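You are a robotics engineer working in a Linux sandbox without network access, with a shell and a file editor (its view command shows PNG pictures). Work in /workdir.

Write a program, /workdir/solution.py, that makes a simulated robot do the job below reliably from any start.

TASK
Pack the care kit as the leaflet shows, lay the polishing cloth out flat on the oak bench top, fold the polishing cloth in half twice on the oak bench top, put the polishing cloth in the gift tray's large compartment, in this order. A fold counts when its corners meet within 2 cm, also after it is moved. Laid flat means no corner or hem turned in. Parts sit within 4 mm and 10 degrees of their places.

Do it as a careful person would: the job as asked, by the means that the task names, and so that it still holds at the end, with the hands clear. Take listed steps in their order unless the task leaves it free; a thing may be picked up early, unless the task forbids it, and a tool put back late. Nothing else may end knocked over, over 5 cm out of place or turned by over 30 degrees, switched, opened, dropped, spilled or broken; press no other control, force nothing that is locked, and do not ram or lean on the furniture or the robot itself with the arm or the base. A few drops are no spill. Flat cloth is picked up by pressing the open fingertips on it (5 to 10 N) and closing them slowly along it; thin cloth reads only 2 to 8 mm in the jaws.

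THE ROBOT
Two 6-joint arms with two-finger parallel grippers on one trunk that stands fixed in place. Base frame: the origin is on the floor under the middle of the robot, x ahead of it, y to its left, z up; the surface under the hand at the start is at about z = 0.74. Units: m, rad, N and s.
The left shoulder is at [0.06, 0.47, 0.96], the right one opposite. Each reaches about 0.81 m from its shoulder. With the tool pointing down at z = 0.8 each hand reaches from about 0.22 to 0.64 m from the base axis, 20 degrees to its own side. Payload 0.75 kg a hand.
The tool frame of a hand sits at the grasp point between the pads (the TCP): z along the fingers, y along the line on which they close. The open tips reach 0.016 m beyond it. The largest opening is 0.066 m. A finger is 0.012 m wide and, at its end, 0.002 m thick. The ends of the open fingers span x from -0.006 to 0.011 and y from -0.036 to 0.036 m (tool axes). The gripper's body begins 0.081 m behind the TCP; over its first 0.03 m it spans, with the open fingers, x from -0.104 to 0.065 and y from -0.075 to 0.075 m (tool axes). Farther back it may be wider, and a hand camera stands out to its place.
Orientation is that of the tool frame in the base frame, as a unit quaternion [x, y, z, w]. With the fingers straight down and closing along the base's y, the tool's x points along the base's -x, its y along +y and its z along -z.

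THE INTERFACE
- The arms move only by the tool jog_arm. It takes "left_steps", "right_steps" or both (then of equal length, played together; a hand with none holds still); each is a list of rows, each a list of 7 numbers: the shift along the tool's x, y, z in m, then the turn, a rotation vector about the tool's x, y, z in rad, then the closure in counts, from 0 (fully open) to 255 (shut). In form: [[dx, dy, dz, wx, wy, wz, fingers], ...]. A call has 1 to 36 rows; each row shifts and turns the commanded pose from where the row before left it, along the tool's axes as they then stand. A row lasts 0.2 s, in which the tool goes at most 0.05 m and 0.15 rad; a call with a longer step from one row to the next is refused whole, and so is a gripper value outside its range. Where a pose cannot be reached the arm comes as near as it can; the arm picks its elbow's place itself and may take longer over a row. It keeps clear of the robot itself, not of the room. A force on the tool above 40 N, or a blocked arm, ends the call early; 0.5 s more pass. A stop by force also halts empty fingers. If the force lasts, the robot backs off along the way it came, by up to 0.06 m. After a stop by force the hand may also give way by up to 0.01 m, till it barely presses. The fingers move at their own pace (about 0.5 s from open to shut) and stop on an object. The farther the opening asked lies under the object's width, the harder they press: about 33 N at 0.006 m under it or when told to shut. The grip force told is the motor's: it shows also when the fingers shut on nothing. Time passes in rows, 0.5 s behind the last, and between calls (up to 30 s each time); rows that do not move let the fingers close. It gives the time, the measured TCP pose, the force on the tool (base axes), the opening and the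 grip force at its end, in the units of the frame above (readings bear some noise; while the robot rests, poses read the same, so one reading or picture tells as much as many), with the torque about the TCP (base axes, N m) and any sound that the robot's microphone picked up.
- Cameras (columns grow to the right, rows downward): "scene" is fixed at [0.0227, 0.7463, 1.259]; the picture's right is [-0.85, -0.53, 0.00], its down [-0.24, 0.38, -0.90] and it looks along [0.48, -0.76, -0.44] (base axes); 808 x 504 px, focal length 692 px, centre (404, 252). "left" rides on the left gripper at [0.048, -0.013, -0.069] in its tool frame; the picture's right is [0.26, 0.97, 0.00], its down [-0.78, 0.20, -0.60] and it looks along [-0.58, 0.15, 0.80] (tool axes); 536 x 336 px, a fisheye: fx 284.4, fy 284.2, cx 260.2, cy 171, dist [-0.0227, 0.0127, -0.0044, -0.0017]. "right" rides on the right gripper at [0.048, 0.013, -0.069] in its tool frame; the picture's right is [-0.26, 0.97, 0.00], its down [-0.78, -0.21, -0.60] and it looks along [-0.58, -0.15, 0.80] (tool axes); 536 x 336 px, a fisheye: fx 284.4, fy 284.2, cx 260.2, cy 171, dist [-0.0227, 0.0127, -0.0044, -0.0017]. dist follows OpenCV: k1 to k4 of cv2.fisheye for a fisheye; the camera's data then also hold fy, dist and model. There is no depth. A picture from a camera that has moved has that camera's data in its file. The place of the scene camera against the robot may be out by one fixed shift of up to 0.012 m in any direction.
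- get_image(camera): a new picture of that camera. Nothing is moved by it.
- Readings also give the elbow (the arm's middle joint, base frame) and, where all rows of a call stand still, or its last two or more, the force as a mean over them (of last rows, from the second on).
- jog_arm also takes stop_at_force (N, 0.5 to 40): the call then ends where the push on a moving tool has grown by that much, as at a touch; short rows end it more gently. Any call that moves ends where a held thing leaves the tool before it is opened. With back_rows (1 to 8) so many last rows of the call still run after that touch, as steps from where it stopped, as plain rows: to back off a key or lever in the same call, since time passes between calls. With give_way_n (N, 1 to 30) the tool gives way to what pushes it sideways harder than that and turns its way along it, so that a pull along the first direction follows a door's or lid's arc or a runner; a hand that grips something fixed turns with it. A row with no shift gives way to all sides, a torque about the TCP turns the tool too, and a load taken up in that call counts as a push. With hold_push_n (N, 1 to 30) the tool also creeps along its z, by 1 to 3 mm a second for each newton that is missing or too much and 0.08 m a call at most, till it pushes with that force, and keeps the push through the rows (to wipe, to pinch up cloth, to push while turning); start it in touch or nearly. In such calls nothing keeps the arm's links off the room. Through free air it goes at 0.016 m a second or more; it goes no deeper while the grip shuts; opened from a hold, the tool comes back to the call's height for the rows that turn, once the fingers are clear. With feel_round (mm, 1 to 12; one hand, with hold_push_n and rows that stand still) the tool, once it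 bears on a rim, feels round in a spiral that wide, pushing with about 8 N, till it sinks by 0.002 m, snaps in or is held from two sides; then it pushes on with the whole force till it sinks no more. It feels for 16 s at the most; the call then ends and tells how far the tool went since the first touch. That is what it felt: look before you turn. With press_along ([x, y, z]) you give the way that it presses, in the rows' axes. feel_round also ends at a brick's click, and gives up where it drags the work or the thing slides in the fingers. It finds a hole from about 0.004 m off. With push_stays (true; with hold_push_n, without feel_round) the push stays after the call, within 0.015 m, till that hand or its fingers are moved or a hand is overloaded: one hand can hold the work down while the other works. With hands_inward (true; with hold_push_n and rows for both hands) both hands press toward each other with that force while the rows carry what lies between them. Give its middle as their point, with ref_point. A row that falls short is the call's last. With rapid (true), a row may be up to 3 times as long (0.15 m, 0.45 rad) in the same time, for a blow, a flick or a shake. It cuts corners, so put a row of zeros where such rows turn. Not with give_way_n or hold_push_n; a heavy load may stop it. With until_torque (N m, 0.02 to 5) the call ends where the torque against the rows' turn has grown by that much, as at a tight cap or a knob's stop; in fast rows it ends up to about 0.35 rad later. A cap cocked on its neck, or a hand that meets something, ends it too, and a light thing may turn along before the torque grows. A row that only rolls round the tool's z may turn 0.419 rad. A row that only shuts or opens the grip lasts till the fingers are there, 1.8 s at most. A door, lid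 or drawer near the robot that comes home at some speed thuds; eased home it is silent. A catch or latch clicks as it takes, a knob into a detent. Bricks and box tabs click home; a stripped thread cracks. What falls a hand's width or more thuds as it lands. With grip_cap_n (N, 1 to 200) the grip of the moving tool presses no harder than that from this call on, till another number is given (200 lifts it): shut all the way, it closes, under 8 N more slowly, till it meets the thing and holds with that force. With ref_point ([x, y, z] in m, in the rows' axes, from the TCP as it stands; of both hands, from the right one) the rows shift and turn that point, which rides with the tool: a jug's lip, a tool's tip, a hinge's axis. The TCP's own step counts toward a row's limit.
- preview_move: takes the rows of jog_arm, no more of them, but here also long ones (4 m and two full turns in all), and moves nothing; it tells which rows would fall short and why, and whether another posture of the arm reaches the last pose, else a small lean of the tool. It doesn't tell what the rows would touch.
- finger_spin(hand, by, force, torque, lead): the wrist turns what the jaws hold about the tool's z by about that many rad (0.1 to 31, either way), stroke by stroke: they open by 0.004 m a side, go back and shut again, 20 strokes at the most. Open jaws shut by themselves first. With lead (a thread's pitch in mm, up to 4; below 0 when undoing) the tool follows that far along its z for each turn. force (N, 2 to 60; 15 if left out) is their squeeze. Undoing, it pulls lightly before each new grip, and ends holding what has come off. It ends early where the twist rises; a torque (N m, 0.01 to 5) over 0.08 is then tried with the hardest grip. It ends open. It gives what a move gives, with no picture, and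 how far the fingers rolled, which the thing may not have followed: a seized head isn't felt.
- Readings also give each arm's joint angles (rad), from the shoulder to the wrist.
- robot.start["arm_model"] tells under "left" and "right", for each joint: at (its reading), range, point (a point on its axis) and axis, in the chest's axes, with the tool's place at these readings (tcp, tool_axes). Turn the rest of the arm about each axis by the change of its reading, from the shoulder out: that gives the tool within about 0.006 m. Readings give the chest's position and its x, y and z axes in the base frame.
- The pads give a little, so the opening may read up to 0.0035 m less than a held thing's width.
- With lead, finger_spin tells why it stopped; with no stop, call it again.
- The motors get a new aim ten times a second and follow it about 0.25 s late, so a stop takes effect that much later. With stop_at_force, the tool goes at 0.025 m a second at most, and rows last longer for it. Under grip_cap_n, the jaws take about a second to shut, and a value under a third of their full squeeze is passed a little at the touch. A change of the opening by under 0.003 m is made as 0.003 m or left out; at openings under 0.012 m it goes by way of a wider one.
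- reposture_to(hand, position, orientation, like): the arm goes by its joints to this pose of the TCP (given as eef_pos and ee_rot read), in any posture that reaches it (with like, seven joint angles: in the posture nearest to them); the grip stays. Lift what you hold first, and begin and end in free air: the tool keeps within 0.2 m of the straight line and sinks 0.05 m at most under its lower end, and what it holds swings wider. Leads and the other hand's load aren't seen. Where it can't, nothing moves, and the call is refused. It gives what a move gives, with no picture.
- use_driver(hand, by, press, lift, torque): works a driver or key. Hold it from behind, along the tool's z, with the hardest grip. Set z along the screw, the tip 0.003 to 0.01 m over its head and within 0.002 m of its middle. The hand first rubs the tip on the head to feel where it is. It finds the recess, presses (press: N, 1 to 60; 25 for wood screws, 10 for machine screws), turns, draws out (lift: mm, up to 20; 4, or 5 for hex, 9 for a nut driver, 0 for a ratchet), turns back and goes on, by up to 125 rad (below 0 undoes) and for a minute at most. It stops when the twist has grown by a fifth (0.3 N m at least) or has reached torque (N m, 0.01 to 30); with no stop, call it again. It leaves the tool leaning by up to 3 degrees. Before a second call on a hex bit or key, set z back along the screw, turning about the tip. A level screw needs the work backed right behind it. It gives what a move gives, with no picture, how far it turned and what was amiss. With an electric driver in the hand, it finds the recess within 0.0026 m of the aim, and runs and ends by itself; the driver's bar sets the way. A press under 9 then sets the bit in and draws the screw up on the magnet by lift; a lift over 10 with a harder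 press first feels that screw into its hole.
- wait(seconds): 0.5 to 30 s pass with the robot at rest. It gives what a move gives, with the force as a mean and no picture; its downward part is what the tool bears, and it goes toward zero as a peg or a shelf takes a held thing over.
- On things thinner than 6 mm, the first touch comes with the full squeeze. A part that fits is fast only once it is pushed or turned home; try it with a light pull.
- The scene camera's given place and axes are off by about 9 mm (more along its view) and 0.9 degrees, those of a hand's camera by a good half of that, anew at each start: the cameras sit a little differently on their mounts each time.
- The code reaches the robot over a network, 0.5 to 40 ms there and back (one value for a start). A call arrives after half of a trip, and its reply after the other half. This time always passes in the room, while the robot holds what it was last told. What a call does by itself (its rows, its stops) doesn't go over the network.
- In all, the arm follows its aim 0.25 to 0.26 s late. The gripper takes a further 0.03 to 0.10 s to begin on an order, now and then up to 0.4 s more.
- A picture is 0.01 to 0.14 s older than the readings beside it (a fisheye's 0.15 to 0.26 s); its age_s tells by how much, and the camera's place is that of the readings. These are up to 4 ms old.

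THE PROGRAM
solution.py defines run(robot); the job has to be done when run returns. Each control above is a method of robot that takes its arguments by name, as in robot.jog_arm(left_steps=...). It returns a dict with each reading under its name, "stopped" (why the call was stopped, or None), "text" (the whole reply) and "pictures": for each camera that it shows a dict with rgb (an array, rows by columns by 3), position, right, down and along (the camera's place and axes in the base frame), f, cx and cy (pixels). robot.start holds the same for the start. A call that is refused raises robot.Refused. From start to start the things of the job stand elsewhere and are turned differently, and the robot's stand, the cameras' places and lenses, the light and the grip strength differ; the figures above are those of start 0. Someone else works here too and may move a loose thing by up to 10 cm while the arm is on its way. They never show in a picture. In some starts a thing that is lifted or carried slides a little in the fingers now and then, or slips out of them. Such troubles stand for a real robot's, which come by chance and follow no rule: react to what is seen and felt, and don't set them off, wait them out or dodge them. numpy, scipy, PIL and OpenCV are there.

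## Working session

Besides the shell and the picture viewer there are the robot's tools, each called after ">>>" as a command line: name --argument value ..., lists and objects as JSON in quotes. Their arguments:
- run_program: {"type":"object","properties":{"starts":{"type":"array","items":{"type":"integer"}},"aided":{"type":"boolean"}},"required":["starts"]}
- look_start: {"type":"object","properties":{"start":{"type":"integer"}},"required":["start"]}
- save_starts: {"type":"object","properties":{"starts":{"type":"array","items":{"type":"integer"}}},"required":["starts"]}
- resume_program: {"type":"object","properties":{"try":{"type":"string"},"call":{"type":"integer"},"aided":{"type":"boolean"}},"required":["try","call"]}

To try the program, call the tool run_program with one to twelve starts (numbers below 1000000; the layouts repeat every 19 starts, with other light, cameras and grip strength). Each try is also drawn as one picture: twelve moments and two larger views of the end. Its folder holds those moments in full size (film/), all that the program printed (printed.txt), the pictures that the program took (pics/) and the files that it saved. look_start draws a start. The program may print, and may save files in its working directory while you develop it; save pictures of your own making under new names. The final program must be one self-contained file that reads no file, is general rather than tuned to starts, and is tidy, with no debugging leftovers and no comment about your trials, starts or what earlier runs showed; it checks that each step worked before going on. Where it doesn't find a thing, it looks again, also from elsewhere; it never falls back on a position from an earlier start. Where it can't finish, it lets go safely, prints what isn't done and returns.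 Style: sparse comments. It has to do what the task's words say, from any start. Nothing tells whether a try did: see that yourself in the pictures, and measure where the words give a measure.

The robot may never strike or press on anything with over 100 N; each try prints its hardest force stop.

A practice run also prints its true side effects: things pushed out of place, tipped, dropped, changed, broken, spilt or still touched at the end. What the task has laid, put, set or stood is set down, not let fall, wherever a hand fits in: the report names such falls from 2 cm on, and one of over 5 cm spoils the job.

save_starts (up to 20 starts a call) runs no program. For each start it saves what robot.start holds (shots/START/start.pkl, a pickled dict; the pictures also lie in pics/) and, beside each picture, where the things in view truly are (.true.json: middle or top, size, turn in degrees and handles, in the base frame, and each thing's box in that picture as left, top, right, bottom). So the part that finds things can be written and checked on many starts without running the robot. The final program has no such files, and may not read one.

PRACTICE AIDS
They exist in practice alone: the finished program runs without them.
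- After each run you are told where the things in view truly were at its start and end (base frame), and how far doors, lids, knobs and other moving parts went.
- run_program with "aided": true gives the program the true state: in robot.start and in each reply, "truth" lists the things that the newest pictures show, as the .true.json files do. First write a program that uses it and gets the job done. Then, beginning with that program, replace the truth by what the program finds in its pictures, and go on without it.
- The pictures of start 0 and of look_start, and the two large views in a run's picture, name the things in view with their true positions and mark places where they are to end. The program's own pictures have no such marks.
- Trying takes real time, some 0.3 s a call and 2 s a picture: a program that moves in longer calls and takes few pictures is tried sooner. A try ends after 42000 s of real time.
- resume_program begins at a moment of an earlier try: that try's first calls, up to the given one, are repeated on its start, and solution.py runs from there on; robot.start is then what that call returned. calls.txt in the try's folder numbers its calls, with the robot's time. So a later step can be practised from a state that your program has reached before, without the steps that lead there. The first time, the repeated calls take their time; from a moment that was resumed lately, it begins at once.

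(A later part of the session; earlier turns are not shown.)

```bash
cd /workdir && wc -l src/*.py && ls dev runs 2>/dev/null | head -120
```

```text
   157 src/a_geom.py
   198 src/b_view.py
   162 src/c_arm.py
   156 src/d_rig.py
   197 src/e_tray.py
    79 src/f_survey.py
    94 src/g_bench.py
   178 src/h_parts.py
   318 src/i_packer.py
   128 src/k_outline.py
   458 src/l_folder.py
  2125 total
dev:
__pycache__
a.py
acts.sh
ba1.py
ba2.py
c1.py
cache.py
collect.py
common.py
common_old.py
dry.py
ed.py
f1.py
f2.py
h1.py
kit.py
lag.py
lag2.py
lag3.py
m1.py
m2.py
m3.py
m4.py
m5.py
m6.py
o1.py
off.py
p0.py
p1.py
p2.py
p3.py
p4.py
p5.py
p6.py
p7.py
par.sh
pk.sh
pv.py
reach.py
rec.py
sees.py
show.py
stub.py
t1.py
t2.py
tracer.py
w1.py
x.txt
x2.py
x3.py
x_cloth.py
x_pack.py

runs:
002_start0
003_start0
004_start3
004_start9
005_start0
006_start0
007_start0
008_start0
009_start0
010_start0
011_start0
012_start0
013_start0
014_start0
015_start0
016_start0
017_start0
018_start0
019_start0
020_start0
021_start0
022_start0
023_start0
024_start0
025_start0
026_start0
027_start0
028_start0
029_start0
030_start0
031_start0
032_start0
033_start0
033_start1
033_start2
033_start3
033_start4
033_start5
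033_start6
033_start7
033_start8
033_start9
034_start10
034_start11
034_start12
034_start13
034_start14
034_start15
034_start16
034_start17
034_start18
035_start1
035_start17
035_start6
036_start6
037_start0
037_start2
037_start4
038_start1
038_start16
038_start17
038_start3
038_start6
039_start1
039_start16
```

```bash
cd /workdir && cat src/k_outline.py && cat src/l_folder.py
```

```text
class Corner:
    """A point of the cloth's outline that may be one of its own corners."""

    def __init__(self, outline, index):
        def along(a, b):
            return outline.points[(index + np.arange(a, b, np.sign(b))) % len(outline.points)]
        self.index, self.place = index, outline.points[index]
        legs = [unit(along(12 * s, 22 * s).mean(0) - along(2 * s, 9 * s).mean(0)) for s in (1, -1)]
        self.inward, self.angle = unit(along(8, 18).mean(0) + along(-8, -18).mean(0) - 2 * self.place), angle(*legs)
        self.blur = max(sample(outline.blur, outline.PLAN.cells(along(3 * s, 25 * s))).mean() for s in (1, -1))
        self.score = math.exp(-(max(0.0, abs(self.angle - 1.2) - 0.45) / 0.3) ** 2 - (max(0.0, self.blur - 0.004) / 0.008) ** 2)


class Outline:
    """The cloth as seen from above. Where the views disagree on its edge (`blur`), it is off the bench."""
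    SIDE = 0.28
    PLAN = Plan((0.1, -0.8), (1.0, 0.8), 0.002)

    def __init__(self, views, z=BENCH_Z + 0.002):
        self.z = z
        cloth, ground, seen = np.any([self.classify(view) for view in views], 0)
        self.blur = cv2.distanceTransform(morph(cloth, cv2.MORPH_CLOSE, 2).astype(np.uint8), cv2.DIST_L2, 3) * self.PLAN.cell
        self.trace(cloth & ~ground)
        self.hidden = self.PLAN.xy[morph(self.mask, cv2.MORPH_DILATE, 2) & ~seen]

    def classify(self, view):
        colours, seen = self.PLAN.lay(view, self.z)
        seen &= np.linalg.norm(self.PLAN.xy - view.c[:2], axis=-1) < 1.6 * (view.c[2] - self.z)
        return seen & is_cloth(colours), seen & (is_wood(colours) | is_tray(colours)), seen

    def trace(self, mask):
        mask = largest(morph(morph(mask, cv2.MORPH_CLOSE, 2), cv2.MORPH_OPEN, 1))
        self.mask = ndimage.binary_fill_holes(mask)
        self.share, self.corners = self.mask.sum() * (self.PLAN.cell / self.SIDE) ** 2, []
        if self.share < 0.04:
            return
        self.centre = at(self.PLAN.xy[self.mask].mean(0), 0)
        ring = cv2.findContours(self.mask.astype(np.uint8), cv2.RETR_EXTERNAL, cv2.CHAIN_APPROX_NONE)[0][0][:, 0]
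        ring = ndimage.gaussian_filter1d(self.PLAN.places(ring), 0.8, axis=0, mode="wrap")
        run = np.r_[0, np.cumsum(np.linalg.norm(np.diff(ring, axis=0), axis=1))]
        marks = np.arange(0, run[-1], self.PLAN.cell)
        self.points = np.column_stack([np.interp(marks, run, ring[:, 0]), np.interp(marks, run, ring[:, 1]), 0 * marks])
        before, after = unit(self.points - np.roll(self.points, 12, 0)), unit(np.roll(self.points, -12, 0) - self.points)
        bend = np.arctan2(np.cross(before, after)[:, 2], (before * after).sum(1))
        bend *= np.sign(bend.sum())
        peaks = (bend > 0.65) & (bend == ndimage.maximum_filter1d(bend, 25, mode="wrap"))
        self.corners = [Corner(self, i) for i in np.flatnonzero(peaks)]

    def refresh(self, view):
        """Takes a close picture's word for what it shows; tells whether the cloth is still where it was."""
        cloth, ground, _ = self.classify(view)
        changed = (cloth & ~self.mask) | (ground & self.mask)
        self.trace(cloth | (self.mask & ~ground))
        return self.share >= 0.04 and not morph(changed, cv2.MORPH_OPEN, 9).any()

    def corner_near(self, place, within=0.03):
        return min((c for c in self.corners if norm(c.place - at(place, 0)) < within),
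                   key=lambda c: norm(c.place - at(place, 0)), default=None)

    def extreme(self, direction):
        return self.points[np.argmax(self.points @ direction)]

    def covers(self, place):
        return sample(self.mask.astype(np.float32), self.PLAN.cells(place)) > 0.5

    def hem(self, place, outward):
        """Where the cloth ends on the line through a place."""
        line = at(place, 0) + np.arange(-0.08, 0.08, 0.001)[:, None] * outward
        inside = self.covers(line)
        if not inside.any():
            raise Trouble("the cloth's hem is not where it was")
        return line[inside][-1]

    def is_hem(self, a, b):
        """Whether one whole hem runs straight between two corners."""
        across, (i, j) = np.cross(UP, unit(b.place - a.place)), sorted((a.index, b.index))
        off = np.abs((self.points - a.place) @ across)
        bulge = min(off[i:j].max(), np.r_[off[j:], off[:i]].max())
        return bulge < 0.025 and 0.22 < norm(b.place - a.place) < 0.295 and min(a.angle, b.angle) > 0.95 and a.score * b.score > 0.2

    def straight_edge(self, corners):
        """A place well along the longest straight edge that leaves one of the corners, and the way inward there."""
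        def run(index, sense):
            line = self.points[(index + sense * np.arange(3, 76)) % len(self.points)]
            count = max(n for n in range(1, len(line)) if np.abs(np.cross(line[:n] - line[0], unit(line[n] - line[0]))).max() < 0.004)
            return line[:count + 1]
        line = max((run(k, sense) for k in [c.index for c in corners] or [0] for sense in (1, -1)), key=len)
        inward = np.cross(UP, unit(line[-1] - line[0]))
        return line[-len(line) // 8], inward * np.sign(inward @ (self.centre - line[-1]))

    def yaw(self):
        return wrap(4 * math.radians(cv2.minAreaRect((self.points[:, :2] * 1000).astype(np.float32))[2])) / 4

    def shortfall(self):
        """How far the cloth falls short of a full square at worst, and toward which side."""
        middle, _, degrees = cv2.minAreaRect((self.points[:, :2] * 1000).astype(np.float32))
        corners = rectangle(np.array(middle) / 1000, math.radians(degrees), self.SIDE / 2)
        rim = np.linspace(corners, np.roll(corners, 1, 0), 12, endpoint=False).reshape(-1, 2)
        outside = cv2.distanceTransform((~self.mask).astype(np.uint8), cv2.DIST_L2, 5) * self.PLAN.cell
        misses = sample(outside, self.PLAN.cells(rim))
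        return misses.max(), unit(at(rim[np.argmax(misses)], 0) - self.centre)

    def flat(self):
        square = sum(c.angle < 1.95 for c in self.corners) == len(self.corners) == 4
        return square and self.share > 0.915 and self.shortfall()[0] < 0.02

    def slide(self, views, outward, depth, farthest):
        """Finds how the cloth's end toward `outward` has slid inward; gives the map from old places to new."""
        end = self.points @ outward > self.extreme(outward) @ outward - depth
        normal = np.cross(UP, unit(np.roll(self.points, -3, 0) - np.roll(self.points, 3, 0)))[end][::2]
        points = self.points[end][::2]
        normal *= np.sign(((points - self.centre) * normal).sum())
        cloth, ground, _ = np.any([self.classify(view) for view in views], 0)
        field = cv2.GaussianBlur(np.where(ground, -1, cloth).astype(np.float32), (0, 0), 2)
        middle, across = points.mean(0), np.cross(UP, outward)
        shifts = np.array([b * across - a * outward for a in np.arange(-0.01, farthest, 0.002)
                           for b in np.arange(-0.024, 0.025, 0.002)])
        best = (-np.inf,)
        for turn in np.arange(-0.16, 0.161, 0.01):
            inner, outer = (sample(field, self.PLAN.cells((points + s * normal - middle) @ rz(turn).T + middle + shifts[:, None]))
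                            for s in (-0.003, 0.005))
            score = (np.minimum(inner, -outer).clip(0) + inner.clip(None, 0)).sum(1)
            best = max(best, (score.max(), turn, np.argmax(score)))
        if best[0] < 6:
            raise Trouble("the cloth's far hem is out of sight")
        return lambda p: rz(best[1]) @ (p - middle) + middle + shifts[best[2]]


class Hands:
    """The ways in which the hands take hold of cloth."""

    def __init__(self, rig):
        self.rig = rig

    def stances(self, arm, places, yaws, opening, give=0.0, floor=0.0):
        """Orientations, the best first, with which both fingertips can stand on the bench at the places."""
        options = [(0.5 * k + 1.5 * abs(turn) + abs(lean), yaw + turn, lean) for k, yaw in enumerate(yaws)
                   for turn in np.arange(-give, give + 0.01, 0.2) for lean in np.arange(-0.6, 0.71, 0.1)]
        for _, yaw, lean in sorted(options):
            R = downward(yaw, lean)
            poses = [tip_pose(place, floor + height, R) for place in places for height in (0.0, 0.03, 0.065)]
            joints = [arm.solve(*pose, 0.008) for pose in poses]
            if all(q is not None and q[4] > 0.12 for q in joints) and all(
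                    self.rig.hand_gap(pose, opening, touch=("bench",)) > 0.007 for pose in poses):
                yield yaw, R

    def stance(self, *args, **options):
        for found in self.stances(*args, **options):
            return found
        raise Trouble("the hand has no room at the cloth")

    def hover(self, arm, place, R, opening=OPEN, floor=0.0, alone=True):
        self.rig.go(arm, arm.solve(*tip_pose(place, floor + 0.065, R)), opening, alone=alone, still=1)

    def touch(self, arm, place, R, opening, floor=0.0):
        self.rig.move({arm: [tip_pose(place, floor + h, R) for h in (0.05, 0.016)]}, 0.08, opening=opening, trust=1)
        self.rig.move({arm: [tip_pose(place, floor + 0.003, R)]}, 0.04, trust=0)

    def press(self, arm, steps, force):
        """Runs steps of pose and opening while the fingertips bear on the bench."""
        rows = [arm.row(q, opening) for pose, opening in steps for q in [arm.solve(*pose)] if q is not None]
        self.rig.push(arm, rows, force)

    def pinch(self, arm):
        widths = [arm.opening] * 2 + list(np.linspace(arm.opening, 0, 8)) + [0, 0]
        self.press(arm, [(arm.aim(), width) for width in widths], 5)
        return self.holds(arm)

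    @staticmethod
    def holds(arm):
        return 0.0009 < arm.width < 0.025

    def let_go(self, *arms, opening=0.04, rise=0.07):
        self.rig.grip(arms, opening, 3)
        self.lift(*arms, rise=rise)

    def lift(self, *arms, rise=0.07):
        poses = {arm: (arm.aim()[0] + rise * UP, arm.aim()[1]) for arm in arms}
        self.rig.move({arm: [(p, arm.leaning(p, R, 0.004))] for arm, (p, R) in poses.items()}, 0.12)

    @staticmethod
    def over(arm, place, height, R):
        return tip_pose(place, height, arm.leaning(at(place, BENCH_Z + TIP + height), R))

    def drag(self, arm, start, end):
        """Slides the cloth with the fingertips pressed on it."""
        yaw = bearing(start - arm.chain.shoulder)
        _, R = self.stance(arm, [start, end], [yaw, yaw + math.pi / 2, yaw - math.pi / 2], 0.012, 0.4)
        self.hover(arm, start, R, 0.012)
        self.touch(arm, start, R, 0.012)
        places = [start] + list(np.linspace(start, end, int(norm(end - start) / 0.012) + 3)) + [end]
        self.press(arm, [(tip_pose(place, 0.003, R), 0.012) for place in places], 2)
        self.lift(arm)


class Folder(Hands):
    """Spreads and folds the cloth between the tray and the basket, and lays it in the tray."""
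    AHEAD = heading(0)

    def __init__(self, rig, tray, bench, basket, side):
        super().__init__(rig)
        self.tray, self.basket, self.side, self.out = tray, basket, side, heading(side * math.pi / 2)
        self.main = rig.left if side > 0 else rig.right
        self.helper, self.wall = rig.other(self.main), side * bench.sides[side]
        self.origin = (bench.front + 0.008) * self.AHEAD + (tray.footprint() @ self.out[:2]).max() * self.out
        self.home = self.last_seen = self.spot(0.165, 0.19)
        self.tail = -self.AHEAD

    def spot(self, ahead, aside):
        """A place, measured from where the tray's side meets the bench's front edge."""
        return self.origin + ahead * self.AHEAD + aside * self.out

    def views(self, place, distance=0.4, ways=((0.0, 0.1),)):
        """Pictures of a place, slanted in those of the given ways that the arm can manage."""
        arm, ray, views = self.main, unit([-0.42, 0.05 * self.side, 0.9]), []
        for toward, slant in ways:
            with contextlib.suppress(Trouble):
                q = viewpoint(self.rig, arm, at(place, BENCH_Z), distance, toward, slant, 0.4 * (toward - self.side), ray)
                self.rig.go(arm, q, OPEN, still=1)
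                views.append(self.rig.look(arm))
        return views or sweep(self.rig, 0.32)

    def see(self, distance=0.4, z=BENCH_Z + 0.002):
        self.rig.park(self.helper)
        ways = (1.3, 0.45), (0, -0.1), (-1.3, 0.45)
        views = self.views(self.last_seen, distance, ways)
        outline = Outline(views, z)
        if outline.share < 0.04:
            outline = Outline(sweep(self.rig, 0.32), z)
            if outline.share < 0.04:
                raise Trouble("the cloth is nowhere to be seen")
            views = self.views(outline.centre, distance, ways)
            outline = Outline(views, z)
        for _ in range(3):
            if len(outline.hidden) > 10:
                views += self.views(outline.hidden[len(outline.hidden) // 2], distance)
                outline = Outline(views, z)
        self.last_seen = outline.centre
        return outline

    def see_basket(self):
        near, facing = self.basket.place, self.basket.yaw
        views = self.views(near, 0.4, ((1.0, 0.45), (-0.5, 0.2)))
        basket = Basket.find(views, near, facing) or Basket.find(sweep(self.rig, 0.38), near, facing)
        if basket is None:
            raise Trouble("the basket is nowhere to be seen")
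        self.basket, self.rig.room["basket"] = basket, basket.solids()
        return basket

    def move_basket(self, goal):
        """Slides the basket by its near wall; turns it where there is room."""
        def hold(place, yaw):
            return self.over(arm, place - Basket.RIM.mean() * heading(yaw), 0.035, downward(yaw - self.side * math.pi / 2))
        arm = self.main
        for _ in range(5):
            basket = self.see_basket()
            if norm(basket.place - goal.place) < 0.015 and abs(basket.yaw - goal.yaw) < 0.12:
                return
            p, R = hold(basket.place, basket.yaw)
            self.rig.go(arm, arm.solve(p - 0.06 * R[:, 2], R), 0.03)
            self.rig.move({arm: [(p, R)]}, 0.08)
            self.rig.grip([arm], 0.0, 4)
            if self.holds(arm):
                path = []
                for t in np.linspace(0, 1, 7)[1:]:
                    step = Basket(basket.place + t * (goal.place - basket.place), basket.yaw + t * (goal.yaw - basket.yaw))
                    excess = (step.footprint() @ self.out[:2]).max() + 0.012 - self.wall
                    path.append(hold(step.place - (t < 1) * max(0.0, excess) * self.out, step.yaw))
                with contextlib.suppress(Stopped):
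                    self.rig.move({arm: path}, 0.08)
                yaw = bearing(-arm.pose()[1][:, 0]) + self.side * math.pi / 2
                self.basket = Basket(at(arm.tips(), 0) + Basket.RIM.mean() * heading(yaw), yaw)
                self.rig.room["basket"] = self.basket.solids()
            self.rig.grip([arm], 0.024, 3)
            self.lift(arm, rise=0.06)
        raise Trouble("the basket cannot be moved")

    def draw_out(self):
< truncated lines 281-346 >
...le("the cloth has moved")
            corner = outline.corner_near(corner.place, 0.04) or corner
            self.touch(arm, corner.place + depth * corner.inward, R, 0.056)
            if self.pinch(arm):
                return
            self.let_go(arm, opening=0.02)
        raise Trouble("the cloth's corner cannot be pinched")

    def trail(self):
        """Lets the cloth hang from one hand and draws it out along the bench, away from the robot."""
        arm, start, end = self.main, self.spot(0.04, 0.12), self.spot(0.34, 0.22)
        here, R = arm.tips(), downward(bearing(end - start) - self.side * math.pi / 2)
        self.rig.move({arm: [self.over(arm, here, 0.2, arm.aim()[1]), self.over(arm, here, 0.42, arm.upright())]}, 0.18)
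        self.rig.follow({arm: [arm.solve(*self.over(arm, start, 0.4, R))]}, 0.15, still=3)
        self.rig.move({arm: [self.over(arm, start + (end - start) * share, height, R)
                             for share, height in ((0, 0.28), (0.75, 0.06), (1, 0.035), (1, 0.012))]}, 0.15)
        self.let_go(arm)
        self.last_seen, self.tail = end + 0.14 * unit(start - end), unit(start - end)

    def lay(self, width):
        """Lets the cloth hang between both hands and draws it onto the bench toward the robot."""
        a, b = (at(arm.tips(), 0) for arm in (self.helper, self.main))
        reach = max(x for x in np.arange(0, 0.33, 0.005) if norm(self.spot(x, 0.07) - at(self.helper.chain.shoulder, 0)) < 0.745)
        far, near = self.spot(reach, 0.07 + width / 2), self.spot(max(0.0, reach - 0.3), 0.1 + width / 2)
        turn, up, down = wrap(bearing(self.out) - bearing(b - a)), {}, {}
        for arm, sign in ((self.helper, -1), (self.main, 1)):
            def pose(place, height, share=1.0, lean=0.0):
                spin = np.clip(turn, arm.goal[5] - 2.4, arm.goal[5] + 2.4)
                R = rot(np.cross(UP, sign * unit(b - a)) * 0.2) @ arm.upright()
                return self.over(arm, place, height, ry(lean) @ rz(share * spin) @ blend(arm.aim()[1], R, min(1.0, 2 * share)))
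            up[arm] = []
            for t in np.linspace(0, 1, 6):
                half = sign * (t * width + (1 - t) * max(norm(b - a), 0.16)) / 2 * heading(bearing(b - a) + t * turn)
                middle = a + unit(b - a) * max(norm(b - a), 0.16) / 2
                up[arm].append(pose((1 - t) * middle + t * (far - 0.1 * self.AHEAD) + half, min(0.32, 0.1 + 0.7 * t), t))
            up[arm].append(pose(far + half, 0.3))
            down[arm] = [pose(far + (near - far) * share + half, height, 1, 0.2 * lean) for share, height, lean in
                         ((0, 0.255, 0), (0.36, 0.15, 0), (0.72, 0.05, 0.7), (1, 0.03, 1), (1, 0.01, 1))]
        self.rig.move(up, 0.15, still=3)
        self.rig.move(down, 0.15)
        self.let_go(*down)
        self.last_seen, self.tail = near + 0.12 * self.AHEAD, self.AHEAD

    def shift(self, outline, by):
        """Slides the whole cloth, pulling on the line through its middle."""
        lead = max(0.0, (outline.hem(outline.centre + 0.07 * unit(by), unit(by)) - outline.centre) @ unit(by) - 0.04)
        self.drag(self.main, outline.centre + lead * unit(by), outline.centre + lead * unit(by) + by)
        self.last_seen = outline.centre + by

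    def unroll(self, outline):
        """Draws the cloth along the bench and back, which rolls out what is tucked under it."""
        if outline.shortfall()[1] @ self.AHEAD > 0.8:
            self.shift(outline, (self.spot(0.36, 0) - outline.extreme(self.AHEAD)) @ self.AHEAD * self.AHEAD + 0.01 * self.out)
        else:
            self.shift(outline, self.spot(0.18, 0.42) - outline.centre)
        outline = self.see()
        self.shift(outline, self.home - outline.centre)

    def grips(self, outline):
        """The two corners, the helping hand's first, that most likely end one hem; None if there are no such."""
        def whole(pair):
            trailing = unit(pair[0].place + pair[1].place - 2 * outline.centre) @ self.tail
            return 0.05 * trailing - abs(norm(pair[0].place - pair[1].place) - 0.275) - 0.03 * sum(abs(c.angle - 1.5) for c in pair)
        pair = max((p for p in itertools.combinations(outline.corners, 2) if outline.is_hem(*p)), key=whole, default=None)
        if pair and np.cross(pair[1].place - pair[0].place, outline.centre - pair[0].place)[2] * self.side > 0:
            return pair[::-1]
        return pair

    def open_out(self, outline):
        """Hangs the cloth from the best hold that its outline offers, and lays it down again."""
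        for _ in range(4):
            pair = self.grips(outline)
            if pair is None:
                break
            first, second = pair
            ahead, aside = (first.place - self.origin) @ np.column_stack([self.AHEAD, self.out])
            by = wrap(bearing(self.out + 0.25 * self.AHEAD) - bearing(second.place - first.place))
            if 0.015 < ahead < 0.11 and 0.02 < aside < 0.08 and abs(by) < 0.45:
                return self.lay(self.take_pair(outline, first, second))
            by *= abs(by) > 0.35
            to = self.spot(0.055, 0.05) + rz(by) @ (outline.centre - first.place)
            reach = (to + (outline.points - outline.centre) @ rz(by).T - self.origin) @ self.AHEAD
            self.turn(outline, to + max(0.0, -reach.min()) * self.AHEAD, 1.1 * by)
            outline = self.see()
        place, inward = outline.straight_edge([c for c in outline.corners if c.score > 0.3] or outline.corners)
        self.take_hem(self.main, outline, place, inward, wrap(2 * bearing(inward) + math.pi) / 2)
        return self.trail()

    def take_pair(self, outline, first, second):
        """Takes two corners, by the hem between them if that lies free; gives how far apart the hands may go."""
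        along, length = unit(second.place - first.place), norm(second.place - first.place)
        inward = np.cross(along, UP) * self.side
        places = first.place + 0.035 * along, second.place - 0.035 * along
        if length < 0.17 or not all(outline.covers(place + depth * inward) for place in places for depth in (0.02, 0.05)):
            self.take_corner(self.helper, outline, first)
            self.take_corner(self.main, outline, second, alone=False)
            return 0.2
        self.take_hem(self.helper, outline, places[0], inward, bearing(along))
        self.take_hem(self.main, outline, places[1], inward, bearing(along), alone=False)
        return min(0.205, max(0.175, length - 0.04))

    def spread(self):
        """Works the cloth until it lies flat, squarely in front of both hands."""
        parked, unrolled, failures = Basket(self.spot(0.47, 0.45), 0.0), 0.0, 0
        for _ in range(40):
            outline = self.see()
            try:
                if outline.covers(self.basket.place) or outline.mask[outline.PLAN.fill(self.basket.footprint())].mean() > 0.5:
                    self.draw_out()
                elif failures % 3 == 2 or outline.mask[outline.PLAN.fill(self.basket.footprint())].mean() > 0.02:
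                    self.take_middle((outline.extreme(heading(failures)) + outline.centre) / 2, 0.0)
                    self.trail()
                elif norm(self.basket.place - parked.place) > 0.05:
                    self.move_basket(parked)
                elif (outline.extreme(-self.AHEAD) - self.origin) @ self.AHEAD < -0.004:
                    self.shift(outline, self.home + 0.015 * self.AHEAD - outline.centre)
                elif outline.flat():
                    if norm(self.home - outline.centre) < 0.015 and abs(outline.yaw()) < 0.1:
                        return outline
                    self.turn(outline, self.home, -outline.yaw())
                elif outline.share > max(0.65, unrolled + 0.03):
                    unrolled = outline.share
                    self.unroll(outline)
                else:
                    unrolled = 0.0
                    self.open_out(outline)
                failures = 0
            except Trouble:
                failures += 1
                self.recover()
        raise Trouble("the cloth does not lie flat")

    def recover(self):
        """Sets down whatever of the cloth the hands hold and raises them."""
        for arm in (self.helper, self.main):
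            with contextlib.suppress(Trouble):
                holders = [a for a in self.rig.arms if a.opening == 0 and self.holds(a)]
                if holders == [arm] and arm.tips()[2] > BENCH_Z + 0.025:
                    self.rig.park(self.rig.other(arm))
                    self.trail() if arm is self.main else self.rig.move(
                        {arm: [self.over(arm, self.spot(0.13, 0.09), height, arm.upright())
                               for height in (max(0.06, arm.tips()[2] - BENCH_Z - 0.05), 0.012)]}, 0.12)
            with contextlib.suppress(Trouble):
                if arm.opening == 0 or arm.tips()[2] < BENCH_Z + 0.05:
                    self.let_go(arm, opening=0.03)

    def corners(self, outline):
        """The outline's corners: near and far ones, each on the tray's side first."""
        return [outline.extreme(a * self.AHEAD + b * self.out) for a in (-1, 1) for b in (-1, 1)]

    def take_hem(self, arm, outline, place, inward, yaw, alone=True):
        """Pinches a hem with one finger on the cloth and one beside it."""
        for bite in (0.032, 0.037, 0.042):
            opening = bite + 0.012
            _, R = self.stance(arm, [outline.hem(place, -inward) + (bite - opening / 2) * inward], [yaw], opening, 0.2)
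            self.approach(arm, outline.hem(place, -inward) + (bite - opening / 2) * inward, R, 0.055, alone)
            if not outline.refresh(self.rig.look(arm)):
                raise Trouble("the cloth has moved")
            self.touch(arm, outline.hem(place, -inward) + (bite - opening / 2) * inward, R, opening)
            if self.pinch(arm):
                return
            self.let_go(arm, opening=0.02)
        raise Trouble("the cloth's hem cannot be pinched")

    def first_fold(self, outline):
        """Carries the near corners to the far ones, a hand each."""
        before, (n0, n1, f0, f1) = copy.copy(outline), self.corners(outline)
        ahead = unit(f0 + f1 - n0 - n1)
        aside = np.cross(UP, ahead) * self.side
        sides = {self.helper: (n0, f0, aside), self.main: (n1, f1, -aside)}
        for arm, (near, _, inward) in sides.items():
            edge = outline.hem(near + 0.02 * ahead, -inward)
            self.take_hem(arm, outline, edge + 0.026 * inward, ahead, bearing(inward), alone=arm is self.helper)
        level = {arm: downward(bearing(inward)) for arm, (_, _, inward) in sides.items()}
        self.rig.move({arm: [self.over(arm, arm.tips() + 0.005 * ahead, 0.15, downward(bearing(inward), -0.25))]
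                       for arm, (_, _, inward) in sides.items()}, 0.12, still=2)
        moved = before.slide([self.rig.look(arm) for arm in sides], ahead, 0.07, 0.13)
        paths = {}
        for arm, (_, far, inward) in sides.items():
            tips, far = arm.tips(), moved(far)
            held = np.clip(0.338 - (tips[2] - BENCH_Z) - (far - tips) @ ahead, 0.012, 0.04)
            start, end = at(tips, 0), far - held * ahead + 0.026 * inward
            paths[arm] = [self.over(arm, start + (end - start) * share, height, level[arm])
                          for share, height in ((0.4, 0.11), (0.75, 0.06), (1, 0.018))]
        self.rig.move(paths, 0.1, trust=1)
        self.let_go(*sides)
        self.last_seen = moved((f0 + f1) / 2) - 0.07 * ahead

    def second_fold(self, outline):
        """Carries the strip's end at the tray over to its other end."""
        arm, before, (n0, n1, f0, f1) = self.main, copy.copy(outline), self.corners(outline)
        along = unit(n1 + f1 - n0 - f0)
        ahead = np.cross(along, UP) * self.side
        self.take_hem(arm, outline, f0 - 0.06 * ahead, along, bearing(ahead))
        start, end = at(arm.tips(), 0), before.hem(f1 - 0.06 * ahead, along)

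        def path(target, marks):
            return {arm: [self.over(arm, start + (target - start) * share, height,
                                    downward(bearing(ahead), 0.5 * share, bearing(-along))) for share, height in marks]}
        self.rig.move(path(end - 0.04 * along, ((0.08, 0.04), (0.3, 0.095))), 0.1, still=2)
        moved = before.slide([self.rig.look(arm)], along, 0.07, 0.06)
        self.rig.move(path(moved(end) - 0.03 * along, ((0.5, 0.105), (0.7, 0.09), (0.9, 0.05), (1, 0.022))), 0.1, trust=1)
        self.let_go(arm)
        self.last_seen = moved(end) - 0.07 * along

    def take_spine(self, outline):
        """Slips one finger under the packet's folded side; gives where the packet's middle lies from the hand."""
        arm, (n0, n1, f0, f1) = self.main, self.corners(outline)
        along = unit(n1 + f1 - n0 - f0 + self.side * np.cross(UP, f0 + f1 - n0 - n1))
        ahead = np.cross(along, UP) * self.side
        R = downward(bearing(ahead), 0.6, bearing(along))
        for bite in (0.008, 0.013, 0.018):
            self.hover(arm, outline.hem((n0 + f0) / 2, -along), R, 0.04)
            if not outline.refresh(self.rig.look(arm)):
                raise Trouble("the cloth has moved")
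            spine = outline.hem((n0 + f0) / 2, -along)

            def pose(depth, opening, height=0.001):
                return tip_pose(spine + depth * along, height, R)[0] + R[:, 1] * self.side * opening / 2, R
            self.rig.move({arm: [pose(-0.014, 0.04, h) for h in (0.04, 0.014)]}, 0.08, trust=1)
            self.rig.move({arm: [pose(-0.014, 0.04)]}, 0.04, trust=0)
            steps = [(-0.014, 0.04), *np.linspace((-0.014, 0.04), (bite, 0.04), 5),
                     *np.linspace((bite, 0.04), (bite + 0.004, 0), 8)] + [(bite + 0.004, 0)] * 2
            self.press(arm, [(pose(*step), step[1]) for step in steps], 3)
            if self.holds(arm):
                return ahead
            self.let_go(arm, opening=0.02)
        raise Trouble("the folded cloth cannot be taken")

    def stow(self, outline):
        """Draws the packet over the tray's wall into the large compartment."""
        arm, ahead = self.main, self.take_spine(outline)
        middle = at(self.tray.world([-0.034, 0, 0]), 0)
        inward = max((heading(self.tray.yaw + k * math.pi / 2) for k in range(4)), key=lambda d: -d @ self.out)
        start, first, last = at(arm.tips(), 0), arm.aim()[1], downward(bearing(np.cross(UP, inward) * self.side))
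        middle = middle + ((start - outline.centre) @ ahead) * np.cross(UP, inward) * self.side
        marks = ((start + 0.02 * inward, 0.04, 0.2), (middle - 0.14 * inward, 0.065, 0.6), (middle - 0.06 * inward, 0.065, 1),
                 (middle + 0.02 * inward, 0.05, 1), (middle + 0.05 * inward, 0.016, 1))
        self.rig.move({arm: [self.over(arm, place, height, blend(first, last, t)) for place, height, t in marks]}, 0.1, trust=1)
        self.let_go(arm, opening=0.03, rise=0.09)
        self.last_seen = middle
```

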